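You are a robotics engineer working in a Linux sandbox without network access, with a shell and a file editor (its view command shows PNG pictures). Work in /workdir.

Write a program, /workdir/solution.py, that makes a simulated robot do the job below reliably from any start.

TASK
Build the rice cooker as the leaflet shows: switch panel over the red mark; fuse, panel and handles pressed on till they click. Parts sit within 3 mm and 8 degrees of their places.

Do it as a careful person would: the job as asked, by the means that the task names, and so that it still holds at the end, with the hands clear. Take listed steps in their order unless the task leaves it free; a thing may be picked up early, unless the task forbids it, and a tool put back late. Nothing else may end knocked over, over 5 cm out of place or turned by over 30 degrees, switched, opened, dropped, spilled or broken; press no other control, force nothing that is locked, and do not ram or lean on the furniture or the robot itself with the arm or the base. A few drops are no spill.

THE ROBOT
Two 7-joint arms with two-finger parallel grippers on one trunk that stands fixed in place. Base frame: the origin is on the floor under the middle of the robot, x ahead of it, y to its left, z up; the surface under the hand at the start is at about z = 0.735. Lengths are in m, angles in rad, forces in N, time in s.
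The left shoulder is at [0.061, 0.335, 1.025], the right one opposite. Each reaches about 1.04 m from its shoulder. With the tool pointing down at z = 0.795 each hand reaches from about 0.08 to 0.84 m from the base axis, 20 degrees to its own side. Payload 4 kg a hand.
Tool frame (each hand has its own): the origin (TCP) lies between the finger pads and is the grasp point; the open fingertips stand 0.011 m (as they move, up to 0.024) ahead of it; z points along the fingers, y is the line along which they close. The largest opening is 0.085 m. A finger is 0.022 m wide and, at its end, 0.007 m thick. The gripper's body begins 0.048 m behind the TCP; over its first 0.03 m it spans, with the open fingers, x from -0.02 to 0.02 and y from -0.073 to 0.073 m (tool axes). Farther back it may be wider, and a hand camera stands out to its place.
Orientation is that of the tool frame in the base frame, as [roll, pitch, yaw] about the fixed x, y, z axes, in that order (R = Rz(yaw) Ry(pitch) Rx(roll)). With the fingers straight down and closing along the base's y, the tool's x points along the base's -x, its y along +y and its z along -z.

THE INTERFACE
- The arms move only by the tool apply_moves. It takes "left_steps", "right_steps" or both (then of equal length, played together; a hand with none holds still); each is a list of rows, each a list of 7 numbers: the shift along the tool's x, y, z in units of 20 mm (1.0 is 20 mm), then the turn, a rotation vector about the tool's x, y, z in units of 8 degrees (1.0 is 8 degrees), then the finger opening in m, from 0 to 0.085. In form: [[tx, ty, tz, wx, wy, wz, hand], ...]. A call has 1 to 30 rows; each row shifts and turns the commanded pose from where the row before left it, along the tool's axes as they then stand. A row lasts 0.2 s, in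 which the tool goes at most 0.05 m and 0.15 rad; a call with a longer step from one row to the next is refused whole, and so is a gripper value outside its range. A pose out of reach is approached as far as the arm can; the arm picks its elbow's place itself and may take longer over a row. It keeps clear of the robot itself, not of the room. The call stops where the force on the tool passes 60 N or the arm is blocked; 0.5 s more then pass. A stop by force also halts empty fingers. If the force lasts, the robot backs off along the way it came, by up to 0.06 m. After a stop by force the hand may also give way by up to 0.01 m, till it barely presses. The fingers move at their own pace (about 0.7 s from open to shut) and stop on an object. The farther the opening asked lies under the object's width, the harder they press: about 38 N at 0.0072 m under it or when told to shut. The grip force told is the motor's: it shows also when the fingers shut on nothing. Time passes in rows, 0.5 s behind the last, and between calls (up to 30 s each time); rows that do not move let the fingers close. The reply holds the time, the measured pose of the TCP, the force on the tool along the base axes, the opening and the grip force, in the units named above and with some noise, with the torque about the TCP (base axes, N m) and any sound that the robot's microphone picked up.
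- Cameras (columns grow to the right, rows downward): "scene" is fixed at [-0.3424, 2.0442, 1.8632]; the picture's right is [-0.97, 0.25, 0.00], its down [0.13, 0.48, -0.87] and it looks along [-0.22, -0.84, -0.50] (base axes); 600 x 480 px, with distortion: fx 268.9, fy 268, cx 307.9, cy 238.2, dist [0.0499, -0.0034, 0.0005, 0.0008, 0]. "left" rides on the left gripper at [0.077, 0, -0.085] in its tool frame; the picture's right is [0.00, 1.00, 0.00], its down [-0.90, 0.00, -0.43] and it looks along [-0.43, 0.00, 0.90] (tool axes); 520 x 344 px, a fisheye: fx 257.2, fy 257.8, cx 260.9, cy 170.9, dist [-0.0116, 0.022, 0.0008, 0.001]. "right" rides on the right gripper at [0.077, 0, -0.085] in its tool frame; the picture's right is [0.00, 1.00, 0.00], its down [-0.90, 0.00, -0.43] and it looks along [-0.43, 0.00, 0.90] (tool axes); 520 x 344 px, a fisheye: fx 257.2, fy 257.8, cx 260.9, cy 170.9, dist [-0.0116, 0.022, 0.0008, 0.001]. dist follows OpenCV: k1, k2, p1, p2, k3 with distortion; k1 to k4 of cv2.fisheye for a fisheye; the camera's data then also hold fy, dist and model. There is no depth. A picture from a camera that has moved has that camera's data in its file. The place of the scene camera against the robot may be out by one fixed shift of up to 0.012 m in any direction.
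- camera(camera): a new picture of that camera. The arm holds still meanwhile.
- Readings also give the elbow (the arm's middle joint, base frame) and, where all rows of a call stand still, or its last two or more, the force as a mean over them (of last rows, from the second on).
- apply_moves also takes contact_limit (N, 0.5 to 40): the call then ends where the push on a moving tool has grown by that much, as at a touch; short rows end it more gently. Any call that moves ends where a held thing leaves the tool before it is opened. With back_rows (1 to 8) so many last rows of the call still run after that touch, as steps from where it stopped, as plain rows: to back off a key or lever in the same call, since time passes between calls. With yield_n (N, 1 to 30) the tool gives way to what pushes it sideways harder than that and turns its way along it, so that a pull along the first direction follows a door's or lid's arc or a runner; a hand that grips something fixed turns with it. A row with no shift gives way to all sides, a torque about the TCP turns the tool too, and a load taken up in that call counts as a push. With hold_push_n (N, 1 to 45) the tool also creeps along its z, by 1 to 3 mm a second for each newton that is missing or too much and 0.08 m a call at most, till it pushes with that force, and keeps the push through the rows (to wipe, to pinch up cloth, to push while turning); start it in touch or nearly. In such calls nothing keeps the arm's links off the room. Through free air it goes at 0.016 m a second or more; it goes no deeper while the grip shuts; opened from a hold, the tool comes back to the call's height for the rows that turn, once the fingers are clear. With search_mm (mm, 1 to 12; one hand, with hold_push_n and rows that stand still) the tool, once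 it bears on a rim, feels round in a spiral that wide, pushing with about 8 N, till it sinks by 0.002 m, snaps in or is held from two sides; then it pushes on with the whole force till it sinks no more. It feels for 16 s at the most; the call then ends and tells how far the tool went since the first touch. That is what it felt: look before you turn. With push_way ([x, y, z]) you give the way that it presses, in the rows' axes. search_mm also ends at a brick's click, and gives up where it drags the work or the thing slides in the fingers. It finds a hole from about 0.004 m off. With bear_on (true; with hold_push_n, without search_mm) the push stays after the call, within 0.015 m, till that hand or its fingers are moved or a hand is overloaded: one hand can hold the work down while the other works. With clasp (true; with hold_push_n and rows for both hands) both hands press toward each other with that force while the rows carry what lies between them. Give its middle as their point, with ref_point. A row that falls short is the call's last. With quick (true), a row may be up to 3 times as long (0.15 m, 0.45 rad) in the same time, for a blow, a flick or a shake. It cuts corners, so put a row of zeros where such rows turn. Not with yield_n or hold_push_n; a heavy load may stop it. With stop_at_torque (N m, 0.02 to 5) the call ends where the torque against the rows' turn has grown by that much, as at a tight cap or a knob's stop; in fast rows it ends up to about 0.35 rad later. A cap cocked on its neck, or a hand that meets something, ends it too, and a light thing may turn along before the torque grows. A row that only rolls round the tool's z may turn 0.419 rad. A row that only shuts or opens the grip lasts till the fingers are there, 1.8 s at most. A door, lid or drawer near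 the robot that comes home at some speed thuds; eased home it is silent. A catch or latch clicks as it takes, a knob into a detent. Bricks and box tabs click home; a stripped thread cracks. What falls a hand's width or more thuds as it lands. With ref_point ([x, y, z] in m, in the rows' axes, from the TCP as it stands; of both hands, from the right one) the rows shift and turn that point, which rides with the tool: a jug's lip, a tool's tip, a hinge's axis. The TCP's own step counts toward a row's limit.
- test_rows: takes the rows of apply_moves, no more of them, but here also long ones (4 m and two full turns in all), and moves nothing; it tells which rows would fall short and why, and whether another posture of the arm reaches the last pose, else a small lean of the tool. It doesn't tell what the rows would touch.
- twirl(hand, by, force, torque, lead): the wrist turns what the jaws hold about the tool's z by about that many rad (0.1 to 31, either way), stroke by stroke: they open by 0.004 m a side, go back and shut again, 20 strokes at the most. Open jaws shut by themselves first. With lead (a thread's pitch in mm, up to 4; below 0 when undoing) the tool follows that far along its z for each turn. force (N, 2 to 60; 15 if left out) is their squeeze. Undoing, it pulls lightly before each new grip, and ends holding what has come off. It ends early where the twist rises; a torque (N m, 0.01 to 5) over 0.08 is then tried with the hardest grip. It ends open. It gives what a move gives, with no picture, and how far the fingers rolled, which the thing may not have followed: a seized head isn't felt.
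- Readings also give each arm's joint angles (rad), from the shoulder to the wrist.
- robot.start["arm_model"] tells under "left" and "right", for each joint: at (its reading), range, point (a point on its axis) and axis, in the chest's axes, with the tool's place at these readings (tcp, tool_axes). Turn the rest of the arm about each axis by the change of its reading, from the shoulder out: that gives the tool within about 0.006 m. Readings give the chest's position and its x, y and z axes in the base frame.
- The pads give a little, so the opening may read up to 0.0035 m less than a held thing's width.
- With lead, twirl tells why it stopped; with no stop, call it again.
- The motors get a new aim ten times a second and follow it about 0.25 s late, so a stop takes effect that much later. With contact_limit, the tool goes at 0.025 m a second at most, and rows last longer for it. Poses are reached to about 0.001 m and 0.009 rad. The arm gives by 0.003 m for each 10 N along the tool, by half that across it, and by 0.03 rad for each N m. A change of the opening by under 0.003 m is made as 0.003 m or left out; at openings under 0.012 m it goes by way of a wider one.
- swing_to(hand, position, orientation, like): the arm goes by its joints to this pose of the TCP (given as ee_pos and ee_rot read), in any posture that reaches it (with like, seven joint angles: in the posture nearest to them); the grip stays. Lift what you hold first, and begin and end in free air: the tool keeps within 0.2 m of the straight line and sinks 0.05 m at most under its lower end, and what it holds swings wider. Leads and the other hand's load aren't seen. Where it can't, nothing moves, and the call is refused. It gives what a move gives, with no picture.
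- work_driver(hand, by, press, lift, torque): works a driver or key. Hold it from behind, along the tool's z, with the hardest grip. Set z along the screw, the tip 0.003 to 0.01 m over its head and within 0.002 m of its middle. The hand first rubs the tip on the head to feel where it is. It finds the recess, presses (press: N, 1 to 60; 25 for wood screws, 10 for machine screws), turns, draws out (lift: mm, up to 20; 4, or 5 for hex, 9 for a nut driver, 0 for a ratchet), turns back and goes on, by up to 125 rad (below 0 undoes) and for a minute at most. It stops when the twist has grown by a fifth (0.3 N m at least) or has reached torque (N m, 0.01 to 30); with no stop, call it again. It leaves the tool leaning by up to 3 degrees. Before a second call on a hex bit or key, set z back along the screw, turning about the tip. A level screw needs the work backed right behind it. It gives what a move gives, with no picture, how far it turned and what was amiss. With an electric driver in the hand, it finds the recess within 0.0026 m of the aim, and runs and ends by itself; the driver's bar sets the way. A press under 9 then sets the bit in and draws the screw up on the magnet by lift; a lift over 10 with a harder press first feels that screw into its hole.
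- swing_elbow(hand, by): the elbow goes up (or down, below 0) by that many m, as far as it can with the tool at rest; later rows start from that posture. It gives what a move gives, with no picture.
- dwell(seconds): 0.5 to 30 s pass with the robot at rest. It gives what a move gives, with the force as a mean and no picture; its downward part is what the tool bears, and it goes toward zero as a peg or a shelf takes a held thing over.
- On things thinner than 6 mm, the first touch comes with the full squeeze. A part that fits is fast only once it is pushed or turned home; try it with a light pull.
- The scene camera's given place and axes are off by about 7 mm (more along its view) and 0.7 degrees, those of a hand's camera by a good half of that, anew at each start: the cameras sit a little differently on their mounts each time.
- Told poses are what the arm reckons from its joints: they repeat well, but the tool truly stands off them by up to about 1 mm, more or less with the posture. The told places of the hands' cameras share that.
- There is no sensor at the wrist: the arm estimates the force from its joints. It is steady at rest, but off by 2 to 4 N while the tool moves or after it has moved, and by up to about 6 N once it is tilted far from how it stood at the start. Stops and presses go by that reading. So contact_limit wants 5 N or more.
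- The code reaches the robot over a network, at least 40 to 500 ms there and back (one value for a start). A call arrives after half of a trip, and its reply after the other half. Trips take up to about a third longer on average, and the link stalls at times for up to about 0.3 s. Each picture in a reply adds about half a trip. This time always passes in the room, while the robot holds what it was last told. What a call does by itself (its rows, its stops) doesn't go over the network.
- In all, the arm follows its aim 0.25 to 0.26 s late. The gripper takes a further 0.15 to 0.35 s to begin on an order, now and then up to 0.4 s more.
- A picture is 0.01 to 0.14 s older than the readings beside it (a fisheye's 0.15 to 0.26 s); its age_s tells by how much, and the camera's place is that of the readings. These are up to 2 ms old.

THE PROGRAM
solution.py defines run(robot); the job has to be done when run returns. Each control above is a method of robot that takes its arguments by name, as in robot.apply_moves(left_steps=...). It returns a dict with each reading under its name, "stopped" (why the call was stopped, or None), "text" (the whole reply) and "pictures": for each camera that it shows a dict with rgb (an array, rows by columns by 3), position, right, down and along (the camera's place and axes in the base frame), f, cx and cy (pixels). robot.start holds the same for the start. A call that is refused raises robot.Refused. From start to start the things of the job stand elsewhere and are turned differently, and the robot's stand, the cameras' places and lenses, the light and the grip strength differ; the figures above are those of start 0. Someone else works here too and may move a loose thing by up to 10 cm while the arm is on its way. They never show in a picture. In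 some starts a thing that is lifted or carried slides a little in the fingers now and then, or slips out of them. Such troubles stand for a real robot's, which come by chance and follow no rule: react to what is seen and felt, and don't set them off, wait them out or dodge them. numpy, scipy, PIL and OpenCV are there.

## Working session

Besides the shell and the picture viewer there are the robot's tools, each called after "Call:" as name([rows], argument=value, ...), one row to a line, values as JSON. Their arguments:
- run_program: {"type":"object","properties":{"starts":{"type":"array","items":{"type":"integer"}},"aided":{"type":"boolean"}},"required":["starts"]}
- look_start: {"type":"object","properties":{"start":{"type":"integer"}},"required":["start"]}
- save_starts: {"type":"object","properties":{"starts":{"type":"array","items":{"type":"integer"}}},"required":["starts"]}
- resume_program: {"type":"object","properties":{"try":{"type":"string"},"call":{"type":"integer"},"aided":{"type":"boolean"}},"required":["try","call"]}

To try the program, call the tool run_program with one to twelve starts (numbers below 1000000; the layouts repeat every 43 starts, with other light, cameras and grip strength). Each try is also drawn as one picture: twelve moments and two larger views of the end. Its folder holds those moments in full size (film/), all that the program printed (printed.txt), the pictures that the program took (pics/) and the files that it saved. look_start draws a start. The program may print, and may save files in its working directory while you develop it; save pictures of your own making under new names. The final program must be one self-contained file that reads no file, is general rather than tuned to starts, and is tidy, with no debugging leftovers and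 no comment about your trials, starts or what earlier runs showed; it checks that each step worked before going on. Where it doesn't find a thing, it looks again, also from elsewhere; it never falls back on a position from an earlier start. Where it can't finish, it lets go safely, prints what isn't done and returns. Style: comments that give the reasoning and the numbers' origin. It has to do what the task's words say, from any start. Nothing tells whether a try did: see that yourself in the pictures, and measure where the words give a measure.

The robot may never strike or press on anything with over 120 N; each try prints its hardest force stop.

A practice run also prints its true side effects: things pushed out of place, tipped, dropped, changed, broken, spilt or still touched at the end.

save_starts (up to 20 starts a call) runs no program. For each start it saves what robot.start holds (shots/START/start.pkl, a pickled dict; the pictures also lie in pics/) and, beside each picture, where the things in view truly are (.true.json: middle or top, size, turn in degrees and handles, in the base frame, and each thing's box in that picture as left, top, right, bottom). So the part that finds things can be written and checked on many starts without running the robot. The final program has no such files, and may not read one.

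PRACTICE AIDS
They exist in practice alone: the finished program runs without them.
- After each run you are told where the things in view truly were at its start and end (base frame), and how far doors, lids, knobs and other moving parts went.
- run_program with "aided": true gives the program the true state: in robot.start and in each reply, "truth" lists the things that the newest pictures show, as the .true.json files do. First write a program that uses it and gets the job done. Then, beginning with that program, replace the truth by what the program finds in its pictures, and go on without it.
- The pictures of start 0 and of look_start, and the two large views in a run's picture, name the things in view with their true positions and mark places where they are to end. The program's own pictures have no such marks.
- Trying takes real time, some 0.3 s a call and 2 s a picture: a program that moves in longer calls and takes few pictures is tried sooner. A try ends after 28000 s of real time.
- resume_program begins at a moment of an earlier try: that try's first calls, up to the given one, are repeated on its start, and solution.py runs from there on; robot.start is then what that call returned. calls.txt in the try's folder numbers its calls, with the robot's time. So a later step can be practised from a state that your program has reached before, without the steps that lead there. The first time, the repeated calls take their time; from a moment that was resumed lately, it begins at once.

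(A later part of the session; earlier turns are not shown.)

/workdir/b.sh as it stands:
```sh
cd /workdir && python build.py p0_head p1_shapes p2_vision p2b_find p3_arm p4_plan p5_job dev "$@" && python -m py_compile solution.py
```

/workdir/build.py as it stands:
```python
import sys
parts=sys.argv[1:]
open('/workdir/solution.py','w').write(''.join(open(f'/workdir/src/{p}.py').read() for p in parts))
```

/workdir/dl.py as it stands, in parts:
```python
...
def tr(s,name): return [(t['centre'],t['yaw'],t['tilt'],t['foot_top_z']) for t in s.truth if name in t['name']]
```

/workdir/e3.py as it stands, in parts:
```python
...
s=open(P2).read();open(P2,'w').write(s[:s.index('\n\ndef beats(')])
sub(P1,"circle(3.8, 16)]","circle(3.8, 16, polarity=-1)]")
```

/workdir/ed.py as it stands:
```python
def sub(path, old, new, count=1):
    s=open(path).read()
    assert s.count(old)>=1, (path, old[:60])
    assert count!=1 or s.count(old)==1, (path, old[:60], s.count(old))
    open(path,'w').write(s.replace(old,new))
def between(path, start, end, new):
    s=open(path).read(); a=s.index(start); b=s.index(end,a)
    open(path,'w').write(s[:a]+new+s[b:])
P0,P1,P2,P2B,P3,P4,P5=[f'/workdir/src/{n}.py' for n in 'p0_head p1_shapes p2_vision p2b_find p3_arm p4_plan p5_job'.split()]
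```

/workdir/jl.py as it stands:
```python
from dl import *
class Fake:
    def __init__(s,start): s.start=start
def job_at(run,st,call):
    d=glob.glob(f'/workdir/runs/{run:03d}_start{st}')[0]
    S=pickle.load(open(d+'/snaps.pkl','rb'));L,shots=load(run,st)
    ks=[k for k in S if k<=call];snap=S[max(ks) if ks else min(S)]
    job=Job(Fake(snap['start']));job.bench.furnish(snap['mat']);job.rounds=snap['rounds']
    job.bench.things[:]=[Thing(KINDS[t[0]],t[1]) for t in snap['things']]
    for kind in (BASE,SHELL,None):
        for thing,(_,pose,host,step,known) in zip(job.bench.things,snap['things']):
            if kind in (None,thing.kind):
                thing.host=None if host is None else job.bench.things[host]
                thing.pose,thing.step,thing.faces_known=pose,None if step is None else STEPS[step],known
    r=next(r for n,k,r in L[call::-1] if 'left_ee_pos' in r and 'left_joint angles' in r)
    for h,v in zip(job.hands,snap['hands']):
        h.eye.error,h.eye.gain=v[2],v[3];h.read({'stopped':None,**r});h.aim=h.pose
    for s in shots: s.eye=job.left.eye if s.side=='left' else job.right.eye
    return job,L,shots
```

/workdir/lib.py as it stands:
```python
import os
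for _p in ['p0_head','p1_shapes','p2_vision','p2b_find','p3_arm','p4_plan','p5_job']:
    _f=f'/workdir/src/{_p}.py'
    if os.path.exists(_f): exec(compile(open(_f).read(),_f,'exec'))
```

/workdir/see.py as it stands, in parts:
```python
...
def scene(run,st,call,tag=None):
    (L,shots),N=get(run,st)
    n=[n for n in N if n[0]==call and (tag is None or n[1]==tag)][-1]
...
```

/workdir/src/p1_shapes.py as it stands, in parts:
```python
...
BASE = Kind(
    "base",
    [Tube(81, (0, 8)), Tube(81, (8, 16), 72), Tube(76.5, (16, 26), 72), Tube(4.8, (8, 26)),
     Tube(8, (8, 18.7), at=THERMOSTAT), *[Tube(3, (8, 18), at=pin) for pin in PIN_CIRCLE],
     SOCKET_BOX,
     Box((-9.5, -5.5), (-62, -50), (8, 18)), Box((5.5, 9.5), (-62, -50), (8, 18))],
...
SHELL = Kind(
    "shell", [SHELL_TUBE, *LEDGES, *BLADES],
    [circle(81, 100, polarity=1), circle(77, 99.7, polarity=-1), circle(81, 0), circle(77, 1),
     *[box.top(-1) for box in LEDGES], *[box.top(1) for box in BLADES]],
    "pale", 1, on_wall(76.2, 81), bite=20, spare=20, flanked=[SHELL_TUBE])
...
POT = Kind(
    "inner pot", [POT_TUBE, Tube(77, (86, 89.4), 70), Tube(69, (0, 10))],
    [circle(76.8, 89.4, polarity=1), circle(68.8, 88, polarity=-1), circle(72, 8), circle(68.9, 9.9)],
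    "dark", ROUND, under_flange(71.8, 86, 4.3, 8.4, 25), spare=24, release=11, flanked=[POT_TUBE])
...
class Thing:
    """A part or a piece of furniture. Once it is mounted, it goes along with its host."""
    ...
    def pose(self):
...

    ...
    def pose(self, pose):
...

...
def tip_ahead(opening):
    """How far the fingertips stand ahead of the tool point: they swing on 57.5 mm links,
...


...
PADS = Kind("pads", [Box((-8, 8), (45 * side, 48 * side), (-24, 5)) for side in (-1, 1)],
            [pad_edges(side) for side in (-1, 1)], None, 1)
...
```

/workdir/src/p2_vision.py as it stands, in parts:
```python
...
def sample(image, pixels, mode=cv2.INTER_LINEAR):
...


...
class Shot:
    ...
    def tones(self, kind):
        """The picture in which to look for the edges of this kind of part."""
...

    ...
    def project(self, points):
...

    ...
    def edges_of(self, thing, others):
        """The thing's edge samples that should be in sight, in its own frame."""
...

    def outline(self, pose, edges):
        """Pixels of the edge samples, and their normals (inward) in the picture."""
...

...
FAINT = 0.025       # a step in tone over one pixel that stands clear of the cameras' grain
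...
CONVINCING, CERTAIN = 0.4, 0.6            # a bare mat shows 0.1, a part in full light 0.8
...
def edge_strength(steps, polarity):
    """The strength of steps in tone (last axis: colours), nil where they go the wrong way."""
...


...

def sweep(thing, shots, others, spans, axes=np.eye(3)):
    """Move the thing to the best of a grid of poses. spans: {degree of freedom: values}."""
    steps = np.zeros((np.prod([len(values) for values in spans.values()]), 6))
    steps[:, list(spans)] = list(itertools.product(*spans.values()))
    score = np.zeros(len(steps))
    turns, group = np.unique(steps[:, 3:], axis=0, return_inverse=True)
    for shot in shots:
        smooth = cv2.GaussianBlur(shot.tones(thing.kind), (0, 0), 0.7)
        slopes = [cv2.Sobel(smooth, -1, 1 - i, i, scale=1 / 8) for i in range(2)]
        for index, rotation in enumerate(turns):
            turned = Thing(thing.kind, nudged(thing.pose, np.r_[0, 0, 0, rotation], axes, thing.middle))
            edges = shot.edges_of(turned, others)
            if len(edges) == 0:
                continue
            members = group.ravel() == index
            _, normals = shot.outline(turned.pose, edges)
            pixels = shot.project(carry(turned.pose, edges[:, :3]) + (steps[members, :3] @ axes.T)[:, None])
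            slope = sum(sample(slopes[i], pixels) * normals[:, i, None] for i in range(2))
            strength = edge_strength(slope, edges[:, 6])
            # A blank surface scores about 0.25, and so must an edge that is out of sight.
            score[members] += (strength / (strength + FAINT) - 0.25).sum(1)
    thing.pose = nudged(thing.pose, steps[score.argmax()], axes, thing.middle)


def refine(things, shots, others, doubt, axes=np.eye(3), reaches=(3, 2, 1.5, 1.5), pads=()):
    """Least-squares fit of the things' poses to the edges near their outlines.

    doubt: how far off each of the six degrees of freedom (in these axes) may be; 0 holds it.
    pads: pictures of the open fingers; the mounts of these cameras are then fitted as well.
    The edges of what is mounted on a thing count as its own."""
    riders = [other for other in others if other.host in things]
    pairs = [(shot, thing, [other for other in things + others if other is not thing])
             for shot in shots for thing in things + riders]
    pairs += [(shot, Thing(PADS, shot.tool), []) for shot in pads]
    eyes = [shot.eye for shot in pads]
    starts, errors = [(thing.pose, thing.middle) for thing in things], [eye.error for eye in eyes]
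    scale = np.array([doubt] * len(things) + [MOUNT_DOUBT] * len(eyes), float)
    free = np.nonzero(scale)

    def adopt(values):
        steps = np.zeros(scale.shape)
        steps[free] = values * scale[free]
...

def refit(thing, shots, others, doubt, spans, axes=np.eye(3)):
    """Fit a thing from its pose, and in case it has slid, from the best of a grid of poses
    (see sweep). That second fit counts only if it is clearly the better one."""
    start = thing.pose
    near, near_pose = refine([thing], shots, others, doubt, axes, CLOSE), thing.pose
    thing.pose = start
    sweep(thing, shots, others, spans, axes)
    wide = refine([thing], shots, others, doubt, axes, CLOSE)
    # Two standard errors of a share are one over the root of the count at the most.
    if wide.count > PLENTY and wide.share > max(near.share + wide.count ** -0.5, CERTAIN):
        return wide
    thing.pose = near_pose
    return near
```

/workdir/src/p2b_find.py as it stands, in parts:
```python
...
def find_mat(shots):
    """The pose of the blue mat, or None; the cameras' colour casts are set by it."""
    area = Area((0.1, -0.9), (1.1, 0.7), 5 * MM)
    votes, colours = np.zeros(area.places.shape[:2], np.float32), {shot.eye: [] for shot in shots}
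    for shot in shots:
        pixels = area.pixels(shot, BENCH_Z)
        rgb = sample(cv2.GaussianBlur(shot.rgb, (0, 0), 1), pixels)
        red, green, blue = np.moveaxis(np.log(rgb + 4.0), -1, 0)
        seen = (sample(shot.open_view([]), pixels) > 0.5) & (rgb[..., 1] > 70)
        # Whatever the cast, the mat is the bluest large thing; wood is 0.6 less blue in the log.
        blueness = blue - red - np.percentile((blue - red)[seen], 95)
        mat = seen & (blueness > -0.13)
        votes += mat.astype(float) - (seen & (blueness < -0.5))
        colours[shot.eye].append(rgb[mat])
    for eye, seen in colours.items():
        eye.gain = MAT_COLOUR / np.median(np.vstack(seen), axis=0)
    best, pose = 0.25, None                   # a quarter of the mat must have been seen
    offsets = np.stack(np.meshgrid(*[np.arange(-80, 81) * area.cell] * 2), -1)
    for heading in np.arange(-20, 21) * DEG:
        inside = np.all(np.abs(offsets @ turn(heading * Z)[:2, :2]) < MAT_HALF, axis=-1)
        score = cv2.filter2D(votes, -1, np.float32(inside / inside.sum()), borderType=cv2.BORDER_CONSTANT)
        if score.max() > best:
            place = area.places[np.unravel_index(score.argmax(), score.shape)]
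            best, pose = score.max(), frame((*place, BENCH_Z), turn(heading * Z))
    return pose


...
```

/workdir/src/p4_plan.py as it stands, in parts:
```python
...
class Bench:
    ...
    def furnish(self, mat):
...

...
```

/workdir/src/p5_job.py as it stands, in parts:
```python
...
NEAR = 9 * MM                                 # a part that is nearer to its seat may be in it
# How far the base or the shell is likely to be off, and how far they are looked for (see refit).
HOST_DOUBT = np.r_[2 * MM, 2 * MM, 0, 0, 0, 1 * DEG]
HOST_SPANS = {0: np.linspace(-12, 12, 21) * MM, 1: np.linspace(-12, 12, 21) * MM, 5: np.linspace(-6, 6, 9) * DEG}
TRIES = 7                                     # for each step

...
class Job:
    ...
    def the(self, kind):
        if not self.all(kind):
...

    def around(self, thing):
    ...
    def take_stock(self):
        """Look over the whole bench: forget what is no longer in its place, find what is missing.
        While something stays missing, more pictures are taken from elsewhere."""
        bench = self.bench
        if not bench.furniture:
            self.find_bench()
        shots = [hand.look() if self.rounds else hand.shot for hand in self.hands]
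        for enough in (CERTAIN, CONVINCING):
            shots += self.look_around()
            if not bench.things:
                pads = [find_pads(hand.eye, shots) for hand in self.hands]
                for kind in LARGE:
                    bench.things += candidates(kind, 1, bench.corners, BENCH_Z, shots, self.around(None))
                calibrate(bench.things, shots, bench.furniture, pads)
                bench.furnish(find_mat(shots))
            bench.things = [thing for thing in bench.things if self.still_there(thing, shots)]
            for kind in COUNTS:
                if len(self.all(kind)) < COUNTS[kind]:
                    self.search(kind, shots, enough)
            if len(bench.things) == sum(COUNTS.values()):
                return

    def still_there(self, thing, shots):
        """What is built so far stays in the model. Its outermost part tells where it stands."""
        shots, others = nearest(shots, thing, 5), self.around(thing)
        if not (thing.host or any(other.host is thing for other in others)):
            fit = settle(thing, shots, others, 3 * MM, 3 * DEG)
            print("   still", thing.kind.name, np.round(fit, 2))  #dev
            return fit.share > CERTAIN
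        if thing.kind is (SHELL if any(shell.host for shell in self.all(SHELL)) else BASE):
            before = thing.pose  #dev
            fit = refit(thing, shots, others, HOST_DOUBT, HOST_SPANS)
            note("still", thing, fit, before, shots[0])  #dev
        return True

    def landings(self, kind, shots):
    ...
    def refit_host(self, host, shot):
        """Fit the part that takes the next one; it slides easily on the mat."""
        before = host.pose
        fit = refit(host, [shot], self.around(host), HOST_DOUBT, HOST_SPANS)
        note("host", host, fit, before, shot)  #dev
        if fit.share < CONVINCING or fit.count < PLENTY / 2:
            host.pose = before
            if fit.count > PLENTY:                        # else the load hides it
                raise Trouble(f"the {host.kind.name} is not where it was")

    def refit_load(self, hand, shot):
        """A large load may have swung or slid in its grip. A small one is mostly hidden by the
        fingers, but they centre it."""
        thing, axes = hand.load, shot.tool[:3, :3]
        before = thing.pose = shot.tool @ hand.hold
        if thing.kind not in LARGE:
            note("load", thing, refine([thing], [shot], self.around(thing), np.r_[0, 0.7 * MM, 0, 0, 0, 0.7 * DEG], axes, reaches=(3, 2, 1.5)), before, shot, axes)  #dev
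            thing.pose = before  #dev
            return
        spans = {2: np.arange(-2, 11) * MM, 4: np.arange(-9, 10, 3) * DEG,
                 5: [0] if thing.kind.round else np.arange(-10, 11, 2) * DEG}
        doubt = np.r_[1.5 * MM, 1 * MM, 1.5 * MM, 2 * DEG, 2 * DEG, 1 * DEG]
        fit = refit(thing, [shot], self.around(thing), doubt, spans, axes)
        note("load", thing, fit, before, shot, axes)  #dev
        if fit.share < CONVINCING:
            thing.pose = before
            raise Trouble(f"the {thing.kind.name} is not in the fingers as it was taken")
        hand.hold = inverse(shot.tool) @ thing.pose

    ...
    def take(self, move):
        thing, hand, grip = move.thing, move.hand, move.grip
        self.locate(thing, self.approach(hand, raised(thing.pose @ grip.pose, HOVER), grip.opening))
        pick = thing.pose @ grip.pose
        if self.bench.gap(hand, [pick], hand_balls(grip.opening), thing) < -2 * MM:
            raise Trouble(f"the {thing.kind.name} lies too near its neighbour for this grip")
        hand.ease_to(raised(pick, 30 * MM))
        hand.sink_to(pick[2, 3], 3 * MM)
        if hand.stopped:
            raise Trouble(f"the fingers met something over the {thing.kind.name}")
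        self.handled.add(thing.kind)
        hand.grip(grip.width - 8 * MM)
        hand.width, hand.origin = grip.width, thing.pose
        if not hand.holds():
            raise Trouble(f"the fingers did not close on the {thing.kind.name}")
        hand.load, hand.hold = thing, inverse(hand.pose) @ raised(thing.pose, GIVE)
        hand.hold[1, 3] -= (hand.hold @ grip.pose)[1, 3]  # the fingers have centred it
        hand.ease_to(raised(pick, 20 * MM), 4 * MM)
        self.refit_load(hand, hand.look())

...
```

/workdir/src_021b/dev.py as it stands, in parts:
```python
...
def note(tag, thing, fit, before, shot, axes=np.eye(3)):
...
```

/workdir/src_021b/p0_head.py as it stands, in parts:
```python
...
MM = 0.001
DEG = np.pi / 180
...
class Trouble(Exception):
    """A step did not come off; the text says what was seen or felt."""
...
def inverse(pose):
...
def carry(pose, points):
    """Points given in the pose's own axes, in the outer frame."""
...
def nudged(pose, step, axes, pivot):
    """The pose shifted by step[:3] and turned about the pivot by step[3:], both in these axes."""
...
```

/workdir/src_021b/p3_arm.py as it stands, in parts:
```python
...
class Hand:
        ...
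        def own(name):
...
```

View /workdir/v/a.png

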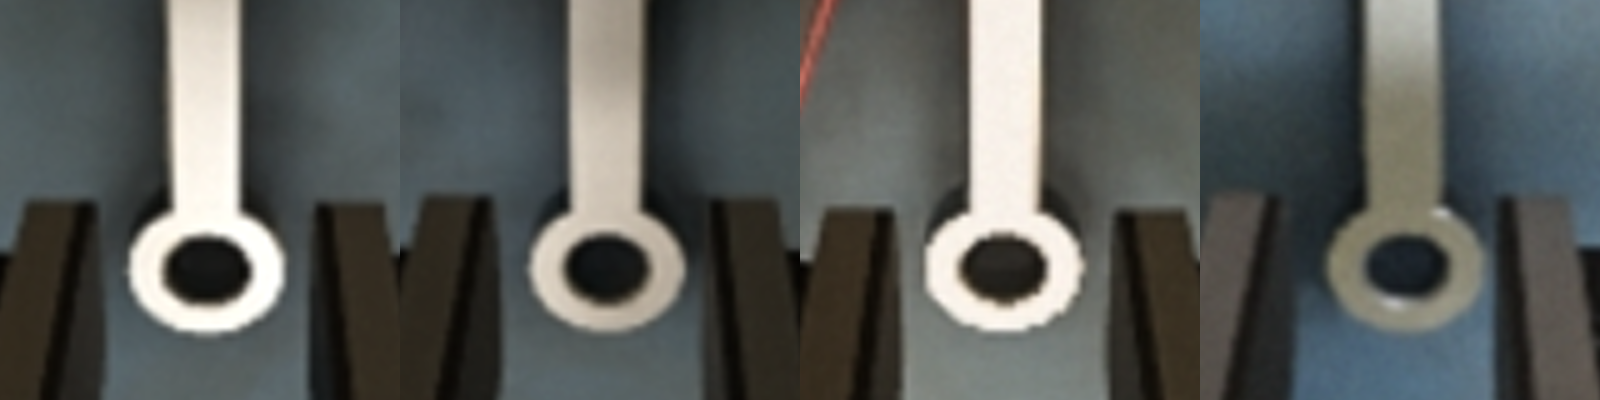

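```bash
cd /workdir && cat > e6.py <<'EOF'
from ed import *
between(P2,"def sweep(","def refine(",'''def with_riders(things, others):
    """The things and what is mounted on them, each with all that may hide it. The edges of
    what is mounted on a thing count as its own."""
    return [(thing, [other for other in things + others if other is not thing])
            for thing in things + [other for other in others if other.host in things]]


def sweep(thing, shots, others, spans, axes=np.eye(3), pivot=None):
    """Move the thing to the best of a grid of poses. spans: {degree of freedom: values}."""
    start, pivot = thing.pose, thing.middle if pivot is None else pivot
    steps = np.zeros((np.prod([len(values) for values in spans.values()]), 6))
    steps[:, list(spans)] = list(itertools.product(*spans.values()))
    score = np.zeros(len(steps))
    turns, group = np.unique(steps[:, 3:], axis=0, return_inverse=True)
    for shot in shots:
        smooth = cv2.GaussianBlur(shot.tones(thing.kind), (0, 0), 0.7)
        slopes = [cv2.Sobel(smooth, -1, 1 - i, i, scale=1 / 8) for i in range(2)]
        for index, (part, screens) in itertools.product(range(len(turns)), with_riders([thing], others)):
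            thing.pose = nudged(start, np.r_[0, 0, 0, turns[index]], axes, pivot)
            edges, members = shot.edges_of(part, screens), group.ravel() == index
            if len(edges):
                _, normals = shot.outline(part.pose, edges)
                pixels = shot.project(carry(part.pose, edges[:, :3]) + (steps[members, :3] @ axes.T)[:, None])
                slope = sum(sample(slopes[i], pixels) * normals[:, i, None] for i in range(2))
                strength = edge_strength(slope, edges[:, 6])
                # A blank surface scores about 0.25, and so must an edge that is out of sight.
                score[members] += (strength / (strength + FAINT) - 0.25).sum(1)
    thing.pose = nudged(start, steps[score.argmax()], axes, pivot)


''')
between(P2,"    pads: pictures of the open fingers; the mounts","    pairs += [(shot, Thing(PADS",'''    pads: pictures of the open fingers; the mounts of these cameras are then fitted as well."""
    pairs = [(shot, thing, screens) for shot in shots for thing, screens in with_riders(things, others)]
''')
sub(P2,"def refit(thing, shots, others, doubt, spans, axes=np.eye(3)):","def refit(thing, shots, others, doubt, spans, axes=np.eye(3), pivot=None):")
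sub(P2,"    sweep(thing, shots, others, spans, axes)\n    wide","    sweep(thing, shots, others, spans, axes, pivot)\n    wide")
sub(P5,'''        note("load", thing, fit, before, shot, axes)  #dev
        if fit.share''','''        if fit.share < CERTAIN:                           # a wide swing about the fingertips
            thing.pose, swings = before, np.arange(-16, 17, 2) * DEG
            fit = refit(thing, [shot], self.around(thing), doubt, {2: spans[2], 3: swings, 4: swings[::2]},
                        axes, carry(shot.tool, tip_ahead(hand.width) * Z))
        note("load", thing, fit, before, shot, axes)  #dev
        if fit.share''')
between(P5,"            before = thing.pose  #dev\n            fit = refit(thing, shots","        return True\n",'''            before, shifts = thing.pose, np.linspace(-36, 36, 41) * MM
            fit = refit(thing, shots, others, HOST_DOUBT, {0: shifts, 1: shifts, 5: np.arange(-18, 19, 3) * DEG})
            note("still", thing, fit, before, shots[0])  #dev
            if thing.host:                                # it has taken the base along
                after, thing.pose = thing.pose, before
                thing.host.pose = after @ inverse(before) @ thing.host.pose
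''')
between(P5,"# How far the base or the shell is likely","TRIES = 7","HOST_DOUBT = np.r_[2 * MM, 2 * MM, 0, 0, 0, 1 * DEG]      # of the pose of the base or the shell\n")
sub(P5,'''        before = host.pose
        fit = refit(host, [shot], self.around(host), HOST_DOUBT, HOST_SPANS)
''','''        before, shifts = host.pose, np.linspace(-12, 12, 21) * MM
        fit = refit(host, [shot], self.around(host), HOST_DOUBT,
                    {0: shifts, 1: shifts, 5: np.linspace(-6, 6, 9) * DEG})
''')
sub(P5,'''        if hand.stopped:
            raise Trouble(f"the fingers met''','''        if hand.pose[2, 3] > pick[2, 3] + 3.5 * MM:       # nearer, they have only grazed the bench
            raise Trouble(f"the fingers met''')
EOF
python e6.py; cat > t45.py <<'EOF'
from jl import *
import lib,see
lib.note=lambda tag,t,fit,b,*a:print('  ',tag,t.kind.name,np.round(fit,2),np.round(t.middle/MM,1),np.round(np.arccos(t.pose[2,2])/DEG,1),np.round(np.arctan2(t.pose[1,0],t.pose[0,0])/DEG,1))
for call in (640,705):
    job,L,shots=job_at(24,89,call);s,th,others,n=see.scene(24,89,call,'load')
    h=job.left;h.load=job.the(POT);h.hold=inverse(s.tool)@n[4];h.width=.0084;t0=time.time()
    job.refit_load(h,s);print(time.time()-t0,tr(s,'inner pot'))
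job,L,shots=job_at(24,89,712);sv=[s for s in shots if 712<s.call<734];t0=time.time()
job.bench.things.remove(job.the(POT))
job.still_there(job.the(SHELL),sv);print(time.time()-t0,job.the(BASE).middle,tr(sv[0],'cooker'))
for call in (316,322):
    job,L,shots=job_at(24,86,call);s,th,others,n=see.scene(24,86,call,'host');t0=time.time()
    job.refit_host(job.the(BASE),s);print(time.time()-t0)
EOF
python t45.py
```

```text
   load inner pot [  0.84 192.  ] [602.  -82.6 904.9] 5.7 8.3
0.7122466564178467 [([0.602, -0.082, 0.905], -81.0, 6, [0.852, 0.958])]
   load inner pot [  0.81 192.  ] [601.2 -82.  903.1] 7.5 8.3
0.7513060569763184 [([0.601, -0.081, 0.903], -83.0, 7, [0.846, 0.959])]
   still shell [   0.7 1768. ] [608.9 -59.6 801. ] 0.0 -85.2
5.6331257820129395 [ 0.6105 -0.0606  0.748 ] [([0.609, -0.06, 0.748], -85.0, 0, [0.735, 0.761]), ([0.599, -0.06, 0.801], -85.0, 0, [0.751, 0.851]), ([0.528, -0.36, 0.756], -90.0, 0, [0.735, 0.777]), ([0.903, -0.106, 0.868], -90.0, 0, [0.735, 1.0])]
   host base [  0.22 575.  ] [623.8 -98.4 748. ] 0.0 -98.5Traceback (most recent call last):
  File "/workdir/t45.py", line 13, in <module>
    job.refit_host(job.the(BASE),s);print(time.time()-t0)
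    ~~~~~~~~~~~~~~^^^^^^^^^^^^^^^^^
  File "/workdir/src/p5_job.py", line 282, in refit_host
    raise Trouble(f"the {host.kind.name} is not where it was")
lib.Trouble: the base is not where it was
```

```bash
cd /workdir && cat > e7.py <<'EOF'
from ed import *
sub(P2B,'''        # Whatever the cast, the mat is the bluest large thing; wood is 0.6 less blue in the log.
''','''        if not seen.any():
            return None
        # Whatever the cast, the mat is the bluest large thing; wood is 0.6 less blue in the log.
''')
sub(P5,'''                bench.furnish(find_mat(shots))
''','''                mat = find_mat(shots)
                bench.furnish(bench.mat if mat is None else mat)
''')
EOF
python e7.py; sh b.sh x
```

```text
(no output)
```

Call:
run_program(starts=[89,87,90,96,99,101], aided=true)

```text
start 89: the program ran to its end; ended at 1241 s after 622 calls; force stops 0; side effects: none; picture: runs/025_start89/film.png
truly, at the start (base frame, m): rice cooker base middle [0.605, -0.081, 0.748], turned -96.0 degrees; ceramic post middle [0.447, -0.101, 0.746], turned 25.0 degrees; ceramic post middle [0.332, -0.259, 0.746], turned 54.0 degrees; ceramic post middle [0.48, -0.181, 0.746], turned 170.0 degrees; switch arm middle [0.358, -0.116, 0.739], turned -62.0 degrees; heating plate middle [0.342, 0.119, 0.745], turned 111.0 degrees; pot sensor middle [0.433, -0.219, 0.743], turned 137.0 degrees; rice cooker shell middle [0.685, 0.155, 0.785], turned -82.0 degrees; inner pot middle [0.711, -0.359, 0.78], turned -89.0 degrees; rice cooker lid middle [0.528, -0.36, 0.756], turned -90.0 degrees; thermal fuse middle [0.732, -0.108, 0.741], turned -44.0 degrees; switch panel middle [0.658, -0.202, 0.763], turned 2.0 degrees; side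 handle middle [0.732, -0.18, 0.744], turned -162.0 degrees; side handle middle [0.547, -0.218, 0.744], turned -99.0 degrees; steel thumb nut middle [0.535, 0.313, 0.741], turned -90.0 degrees; steel thumb nut middle [0.48, 0.313, 0.741], turned -90.0 degrees
truly, at the end (base frame, m): rice cooker base middle [0.626, -0.083, 0.748], turned -98.0 degrees; switch arm middle [0.598, -0.079, 0.747], turned -98.0 degrees; heating plate middle [0.626, -0.083, 0.764], turned 142.0 degrees; pot sensor middle [0.626, -0.082, 0.771], turned 130.0 degrees; rice cooker shell middle [0.619, -0.082, 0.801], turned -98.0 degrees; inner pot middle [0.711, -0.359, 0.78], turned -89.0 degrees; rice cooker lid middle [0.528, -0.36, 0.756], turned -90.0 degrees; switch panel middle [0.655, -0.198, 0.743], turned 19.0 degrees; side handle middle [0.641, 0.011, 0.83], turned -97.0 degrees; side handle middle [0.615, -0.177, 0.83], turned -98.0 degrees; motor end bell middle [0.525, 0.393, 0.754], turned 0.0 degrees; motor stator middle [0.525, 0.478, 0.753], turned 0.0 degrees; steel thumb nut middle [0.48, 0.313, 0.741], turned -90.0 degrees; spacer sleeve middle [0.48, 0.543, 0.741], turned -90.0 degrees; steel thumb nut middle [0.535, 0.313, 0.741], turned -90.0 degrees; front fan guard middle [0.7, 0.371, 0.754], turned 0.0 degrees
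end 622 1241 left 3

start 87: the program ran to its end; ended at 586 s after 288 calls; force stops 0; side effects: none; picture: runs/025_start87/film.png
truly, at the start (base frame, m): rice cooker base middle [0.595, -0.163, 0.748], turned 1.0 degrees; ceramic post middle [0.392, -0.032, 0.746], turned 78.0 degrees; ceramic post middle [0.69, -0.047, 0.746], turned 53.0 degrees; ceramic post middle [0.366, -0.095, 0.746], turned 35.0 degrees; switch arm middle [0.547, 0.071, 0.739], turned -54.0 degrees; sensor spring middle [0.592, -0.04, 0.741], turned 89.0 degrees; heating plate middle [0.406, 0.203, 0.745], turned -178.0 degrees; pot sensor middle [0.446, -0.092, 0.743], turned 178.0 degrees; rice cooker shell middle [0.701, 0.13, 0.785], turned -90.0 degrees; inner pot middle [0.707, -0.377, 0.78], turned -94.0 degrees; rice cooker lid middle [0.525, -0.355, 0.756], turned -94.0 degrees; thermal fuse middle [0.743, -0.124, 0.741], turned -143.0 degrees; switch panel middle [0.738, -0.236, 0.743], turned -87.0 degrees; side handle middle [0.464, -0.222, 0.744], turned 87.0 degrees; side handle middle [0.506, 0.007, 0.744], turned 104.0 degrees; steel thumb nut middle [0.535, 0.313, 0.741], turned -90.0 degrees
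truly, at the end (base frame, m): rice cooker base middle [0.595, -0.163, 0.748], turned 1.0 degrees; ceramic post middle [0.632, -0.183, 0.754], turned 79.0 degrees; ceramic post middle [0.594, -0.12, 0.754], turned 54.0 degrees; ceramic post middle [0.559, -0.184, 0.754], turned 14.0 degrees; switch arm middle [0.571, -0.177, 0.753], turned -149.0 degrees; sensor spring middle [0.592, -0.04, 0.741], turned 89.0 degrees; heating plate middle [0.406, 0.203, 0.745], turned -178.0 degrees; pot sensor middle [0.446, -0.092, 0.743], turned 178.0 degrees; rice cooker shell middle [0.701, 0.13, 0.785], turned -90.0 degrees; inner pot middle [0.707, -0.377, 0.78], turned -94.0 degrees; rice cooker lid middle [0.525, -0.355, 0.756], turned -94.0 degrees; thermal fuse middle [0.633, -0.14, 0.751], turned -179.0 degrees; switch panel middle [0.738, -0.236, 0.743], turned -87.0 degrees; side handle middle [0.464, -0.222, 0.744], turned 87.0 degrees; side handle middle [0.506, 0.007, 0.744], turned 104.0 degrees; motor end bell middle [0.525, 0.393, 0.754], turned 0.0 degrees
end 288 586 left 10

start 90: the program ran to its end; ended at 1200 s after 664 calls; force stops 0; side effects: none; picture: runs/025_start90/film.png
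truly, at the start (base frame, m): rice cooker base middle [0.659, -0.142, 0.748], turned -96.0 degrees; ceramic post middle [0.605, -0.006, 0.746], turned 8.0 degrees; ceramic post middle [0.523, -0.006, 0.746], turned -91.0 degrees; ceramic post middle [0.455, -0.049, 0.746], turned -43.0 degrees; switch arm middle [0.44, -0.19, 0.739], turned -30.0 degrees; heating plate middle [0.508, 0.125, 0.745], turned -146.0 degrees; pot sensor middle [0.81, -0.294, 0.743], turned 108.0 degrees; rice cooker shell middle [0.751, 0.08, 0.785], turned -90.0 degrees; inner pot middle [0.738, -0.427, 0.78], turned -95.0 degrees; rice cooker lid middle [0.463, -0.388, 0.756], turned -139.0 degrees; thermal fuse middle [0.799, -0.066, 0.741], turned -113.0 degrees; switch panel middle [0.517, -0.215, 0.743], turned 54.0 degrees; side handle middle [0.527, -0.118, 0.744], turned -25.0 degrees; side handle middle [0.732, -0.288, 0.744], turned 139.0 degrees; steel thumb nut middle [0.53, 0.263, 0.741], turned -90.0 degrees; steel thumb nut middle [0.585, 0.263, 0.741], turned -90.0 degrees
truly, at the end (base frame, m): rice cooker base middle [0.659, -0.142, 0.748], turned -96.0 degrees; heating plate middle [0.66, -0.143, 0.764], turned -95.0 degrees; pot sensor middle [0.66, -0.143, 0.771], turned 104.0 degrees; rice cooker shell middle [0.65, -0.14, 0.801], turned -95.0 degrees; inner pot middle [0.738, -0.427, 0.78], turned -95.0 degrees; rice cooker lid middle [0.463, -0.388, 0.756], turned -139.0 degrees; switch panel middle [0.548, -0.132, 0.789], turned -95.0 degrees; side handle middle [0.668, -0.047, 0.83], turned -95.0 degrees; side handle middle [0.65, -0.235, 0.83], turned -95.0 degrees; motor end bell middle [0.575, 0.343, 0.754], turned 0.0 degrees; motor stator middle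 [0.575, 0.428, 0.753], turned 0.0 degrees; steel thumb nut middle [0.53, 0.263, 0.741], turned -90.0 degrees; steel thumb nut middle [0.585, 0.263, 0.741], turned -90.0 degrees; front fan guard middle [0.75, 0.321, 0.754], turned 0.0 degrees; motor rotor middle [0.805, 0.458, 0.8], turned -90.0 degrees; guard cap middle [0.805, 0.531, 0.742], turned -90.0 degrees
end 664 1200 left 3

start 96: the program ran to its end; ended at 1049 s after 595 calls; force stops 0; side effects: none; picture: runs/025_start96/film.png
truly, at the start (base frame, m): rice cooker base middle [0.612, -0.104, 0.748], turned -93.0 degrees; ceramic post middle [0.745, -0.114, 0.746], turned 4.0 degrees; ceramic post middle [0.499, -0.056, 0.746], turned -108.0 degrees; ceramic post middle [0.413, 0.121, 0.746], turned -72.0 degrees; switch arm middle [0.379, -0.111, 0.739], turned 108.0 degrees; sensor spring middle [0.583, -0.222, 0.741], turned 7.0 degrees; heating plate middle [0.53, 0.161, 0.745], turned -90.0 degrees; pot sensor middle [0.699, -0.234, 0.743], turned -168.0 degrees; rice cooker shell middle [0.701, 0.13, 0.785], turned -90.0 degrees; inner pot middle [0.681, -0.389, 0.78], turned -89.0 degrees; rice cooker lid middle [0.373, -0.345, 0.756], turned 82.0 degrees; thermal fuse middle [0.761, -0.274, 0.741], turned 11.0 degrees; switch panel middle [0.481, -0.171, 0.743], turned -98.0 degrees; side handle middle [0.538, 0.034, 0.744], turned -8.0 degrees; side handle middle [0.507, -0.249, 0.744], turned 106.0 degrees; steel thumb nut middle [0.48, 0.313, 0.741], turned -90.0 degrees
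truly, at the end (base frame, m): rice cooker base middle [0.614, -0.102, 0.748], turned -93.0 degrees; ceramic post middle [0.657, -0.104, 0.754], turned 0.0 degrees; ceramic post middle [0.596, -0.065, 0.754], turned -112.0 degrees; ceramic post middle [0.373, -0.001, 0.742], turned -147.0 degrees; switch arm middle [0.587, -0.1, 0.747], turned -93.0 degrees; sensor spring middle [0.605, -0.146, 0.751], turned 52.0 degrees; heating plate middle [0.53, 0.161, 0.745], turned -90.0 degrees; pot sensor middle [0.699, -0.234, 0.743], turned -168.0 degrees; rice cooker shell middle [0.701, 0.13, 0.785], turned -90.0 degrees; inner pot middle [0.681, -0.389, 0.78], turned -89.0 degrees; rice cooker lid middle [0.373, -0.345, 0.756], turned 82.0 degrees; thermal fuse middle [0.635, -0.141, 0.751], turned 87.0 degrees; switch panel middle [0.481, -0.171, 0.743], turned -98.0 degrees; side handle middle [0.538, 0.034, 0.744], turned -8.0 degrees; side handle middle [0.507, -0.249, 0.744], turned 106.0 degrees; motor end bell middle [0.525, 0.393, 0.754], turned 0.0 degrees
end 595 1049 left 9

start 99: the program ran to its end; ended at 581 s after 275 calls; force stops 0; side effects: none; picture: runs/025_start99/film.png
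truly, at the start (base frame, m): rice cooker base middle [0.652, -0.105, 0.748], turned -90.0 degrees; ceramic post middle [0.384, 0.031, 0.746], turned 150.0 degrees; ceramic post middle [0.538, -0.181, 0.746], turned -27.0 degrees; ceramic post middle [0.606, 0.006, 0.746], turned 176.0 degrees; switch arm middle [0.617, -0.332, 0.739], turned 41.0 degrees; sensor spring middle [0.766, -0.157, 0.741], turned 143.0 degrees; heating plate middle [0.568, 0.157, 0.745], turned -81.0 degrees; pot sensor middle [0.694, -0.234, 0.743], turned -88.0 degrees; rice cooker shell middle [0.742, 0.125, 0.785], turned -90.0 degrees; inner pot middle [0.762, -0.357, 0.78], turned -88.0 degrees; rice cooker lid middle [0.438, -0.371, 0.756], turned -155.0 degrees; thermal fuse middle [0.788, -0.01, 0.741], turned 48.0 degrees; switch panel middle [0.802, -0.058, 0.743], turned 152.0 degrees; side handle middle [0.536, -0.015, 0.744], turned 169.0 degrees; side handle middle [0.444, 0.01, 0.744], turned -60.0 degrees; steel thumb nut middle [0.53, 0.313, 0.741], turned -90.0 degrees
truly, at the end (base frame, m): rice cooker base middle [0.652, -0.105, 0.748], turned -90.0 degrees; ceramic post middle [0.631, -0.142, 0.754], turned 148.0 degrees; ceramic post middle [0.631, -0.068, 0.754], turned -27.0 degrees; ceramic post middle [0.694, -0.104, 0.754], turned 175.0 degrees; switch arm middle [0.617, -0.332, 0.739], turned 41.0 degrees; sensor spring middle [0.766, -0.157, 0.741], turned 143.0 degrees; heating plate middle [0.568, 0.157, 0.745], turned -81.0 degrees; pot sensor middle [0.694, -0.234, 0.743], turned -88.0 degrees; rice cooker shell middle [0.742, 0.125, 0.785], turned -90.0 degrees; inner pot middle [0.762, -0.357, 0.78], turned -88.0 degrees; rice cooker lid middle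 [0.438, -0.371, 0.756], turned -155.0 degrees; thermal fuse middle [0.61, -0.13, 0.751], turned 13.0 degrees; switch panel middle [0.45, -0.126, 0.743], turned -118.0 degrees; side handle middle [0.536, -0.015, 0.744], turned 169.0 degrees; side handle middle [0.444, 0.01, 0.744], turned -60.0 degrees; motor end bell middle [0.575, 0.393, 0.754], turned 0.0 degrees
end 275 581 left 11

start 101: the program ran to its end; ended at 597 s after 302 calls; force stops 0; side effects: none; picture: runs/025_start101/film.png
truly, at the start (base frame, m): rice cooker base middle [0.621, -0.103, 0.748], turned -89.0 degrees; ceramic post middle [0.448, 0.011, 0.746], turned 86.0 degrees; ceramic post middle [0.543, 0.22, 0.746], turned -87.0 degrees; ceramic post middle [0.559, 0.182, 0.746], turned -36.0 degrees; switch arm middle [0.483, -0.255, 0.739], turned -4.0 degrees; sensor spring middle [0.757, -0.134, 0.741], turned -12.0 degrees; heating plate middle [0.443, 0.197, 0.745], turned -164.0 degrees; pot sensor middle [0.743, -0.233, 0.743], turned 13.0 degrees; rice cooker shell middle [0.701, 0.13, 0.785], turned -90.0 degrees; inner pot middle [0.692, -0.385, 0.78], turned -90.0 degrees; rice cooker lid middle [0.339, -0.332, 0.756], turned 101.0 degrees; thermal fuse middle [0.494, 0.012, 0.741], turned -24.0 degrees; switch panel middle [0.383, -0.135, 0.743], turned -33.0 degrees; side handle middle [0.599, -0.246, 0.744], turned 79.0 degrees; side handle middle [0.499, 0.063, 0.744], turned 121.0 degrees; steel thumb nut middle [0.535, 0.313, 0.741], turned -90.0 degrees
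truly, at the end (base frame, m): rice cooker base middle [0.621, -0.103, 0.748], turned -89.0 degrees; ceramic post middle [0.664, -0.102, 0.754], turned 88.0 degrees; ceramic post middle [0.601, -0.14, 0.754], turned -71.0 degrees; ceramic post middle [0.601, -0.067, 0.754], turned -34.0 degrees; switch arm middle [0.514, -0.176, 0.743], turned -59.0 degrees; sensor spring middle [0.757, -0.134, 0.741], turned -12.0 degrees; heating plate middle [0.443, 0.197, 0.745], turned -164.0 degrees; pot sensor middle [0.743, -0.233, 0.743], turned 13.0 degrees; rice cooker shell middle [0.701, 0.13, 0.785], turned -90.0 degrees; inner pot middle [0.692, -0.385, 0.78], turned -90.0 degrees; rice cooker lid middle [0.339, -0.332, 0.756], turned 101.0 degrees; thermal fuse middle [0.644, -0.141, 0.751], turned -89.0 degrees; switch panel middle [0.383, -0.135, 0.743], turned -33.0 degrees; side handle middle [0.599, -0.246, 0.744], turned 79.0 degrees; side handle middle [0.499, 0.063, 0.744], turned 121.0 degrees; motor end bell middle [0.525, 0.393, 0.754], turned 0.0 degrees
end 302 597 left 10
```

```bash
cd /workdir && ls && wc -l src/*.py && cat g.sh && cat b.sh && cat build.py
```

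```text
__pycache__
b.sh
build.py
cal.pkl
cal0.pkl
cal2.pkl
calls.py
dl.py
e1.py
e2.py
e3.py
e4.py
e5.py
e6.py
e7.py
ed.py
f.py
fix_l0.npy
fix_r0.npy
g.sh
geo.py
jl.py
kin.py
lib.py
m1.py
m2.py
m3.py
m4.py
m5.py
meas.py
mont.py
mounts.pkl
pics
raw.py
runs
see.py
see2.py
shots
show.sh
solution.py
src
src_018b
src_019b
src_021b
start0
t1.py
t10.py
t11.py
t12.py
t13.py
t14.py
t15.py
t16.py
t17.py
t18.py
t19.py
t2.py
t20.py
t21.py
t22.py
t23.py
t24.py
t25.py
t26.py
t27.py
t28.py
t29.py
t3.py
t30.py
t31.py
t32.py
t33.py
t34.py
t35.py
t36.py
t37.py
t38.py
t39.py
t4.py
t40.py
t41.py
t42.py
t43.py
t44.py
t45.py
t5.py
t6.py
t7.py
t8.py
t9.py
tc.py
tf.py
tf2.py
tg.py
tm.py
tp.py
v
x_drop.py
xlib.py
   158 src/dev.py
    86 src/p0_head.py
   379 src/p1_shapes.py
   257 src/p2_vision.py
   226 src/p2b_find.py
   190 src/p3_arm.py
   319 src/p4_plan.py
   587 src/p5_job.py
    40 src/x.py
  2242 total
python f.py "$@" | grep -v "load post\|load fuse\|load handle\|load sensor\|load panel\|load arm\|load spring\|^The rice" | sed 's/np.float64//g; s/  */ /g; s/; looking again//' | cut -c1-150 | awk '/^\[/{h=$0;next}{if(h){print h;h=""};print}'
cd /workdir && python build.py p0_head p1_shapes p2_vision p2b_find p3_arm p4_plan p5_job dev "$@" && python -m py_compile solution.py
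import sys
parts=sys.argv[1:]
open('/workdir/solution.py','w').write(''.join(open(f'/workdir/src/{p}.py').read() for p in parts))
```

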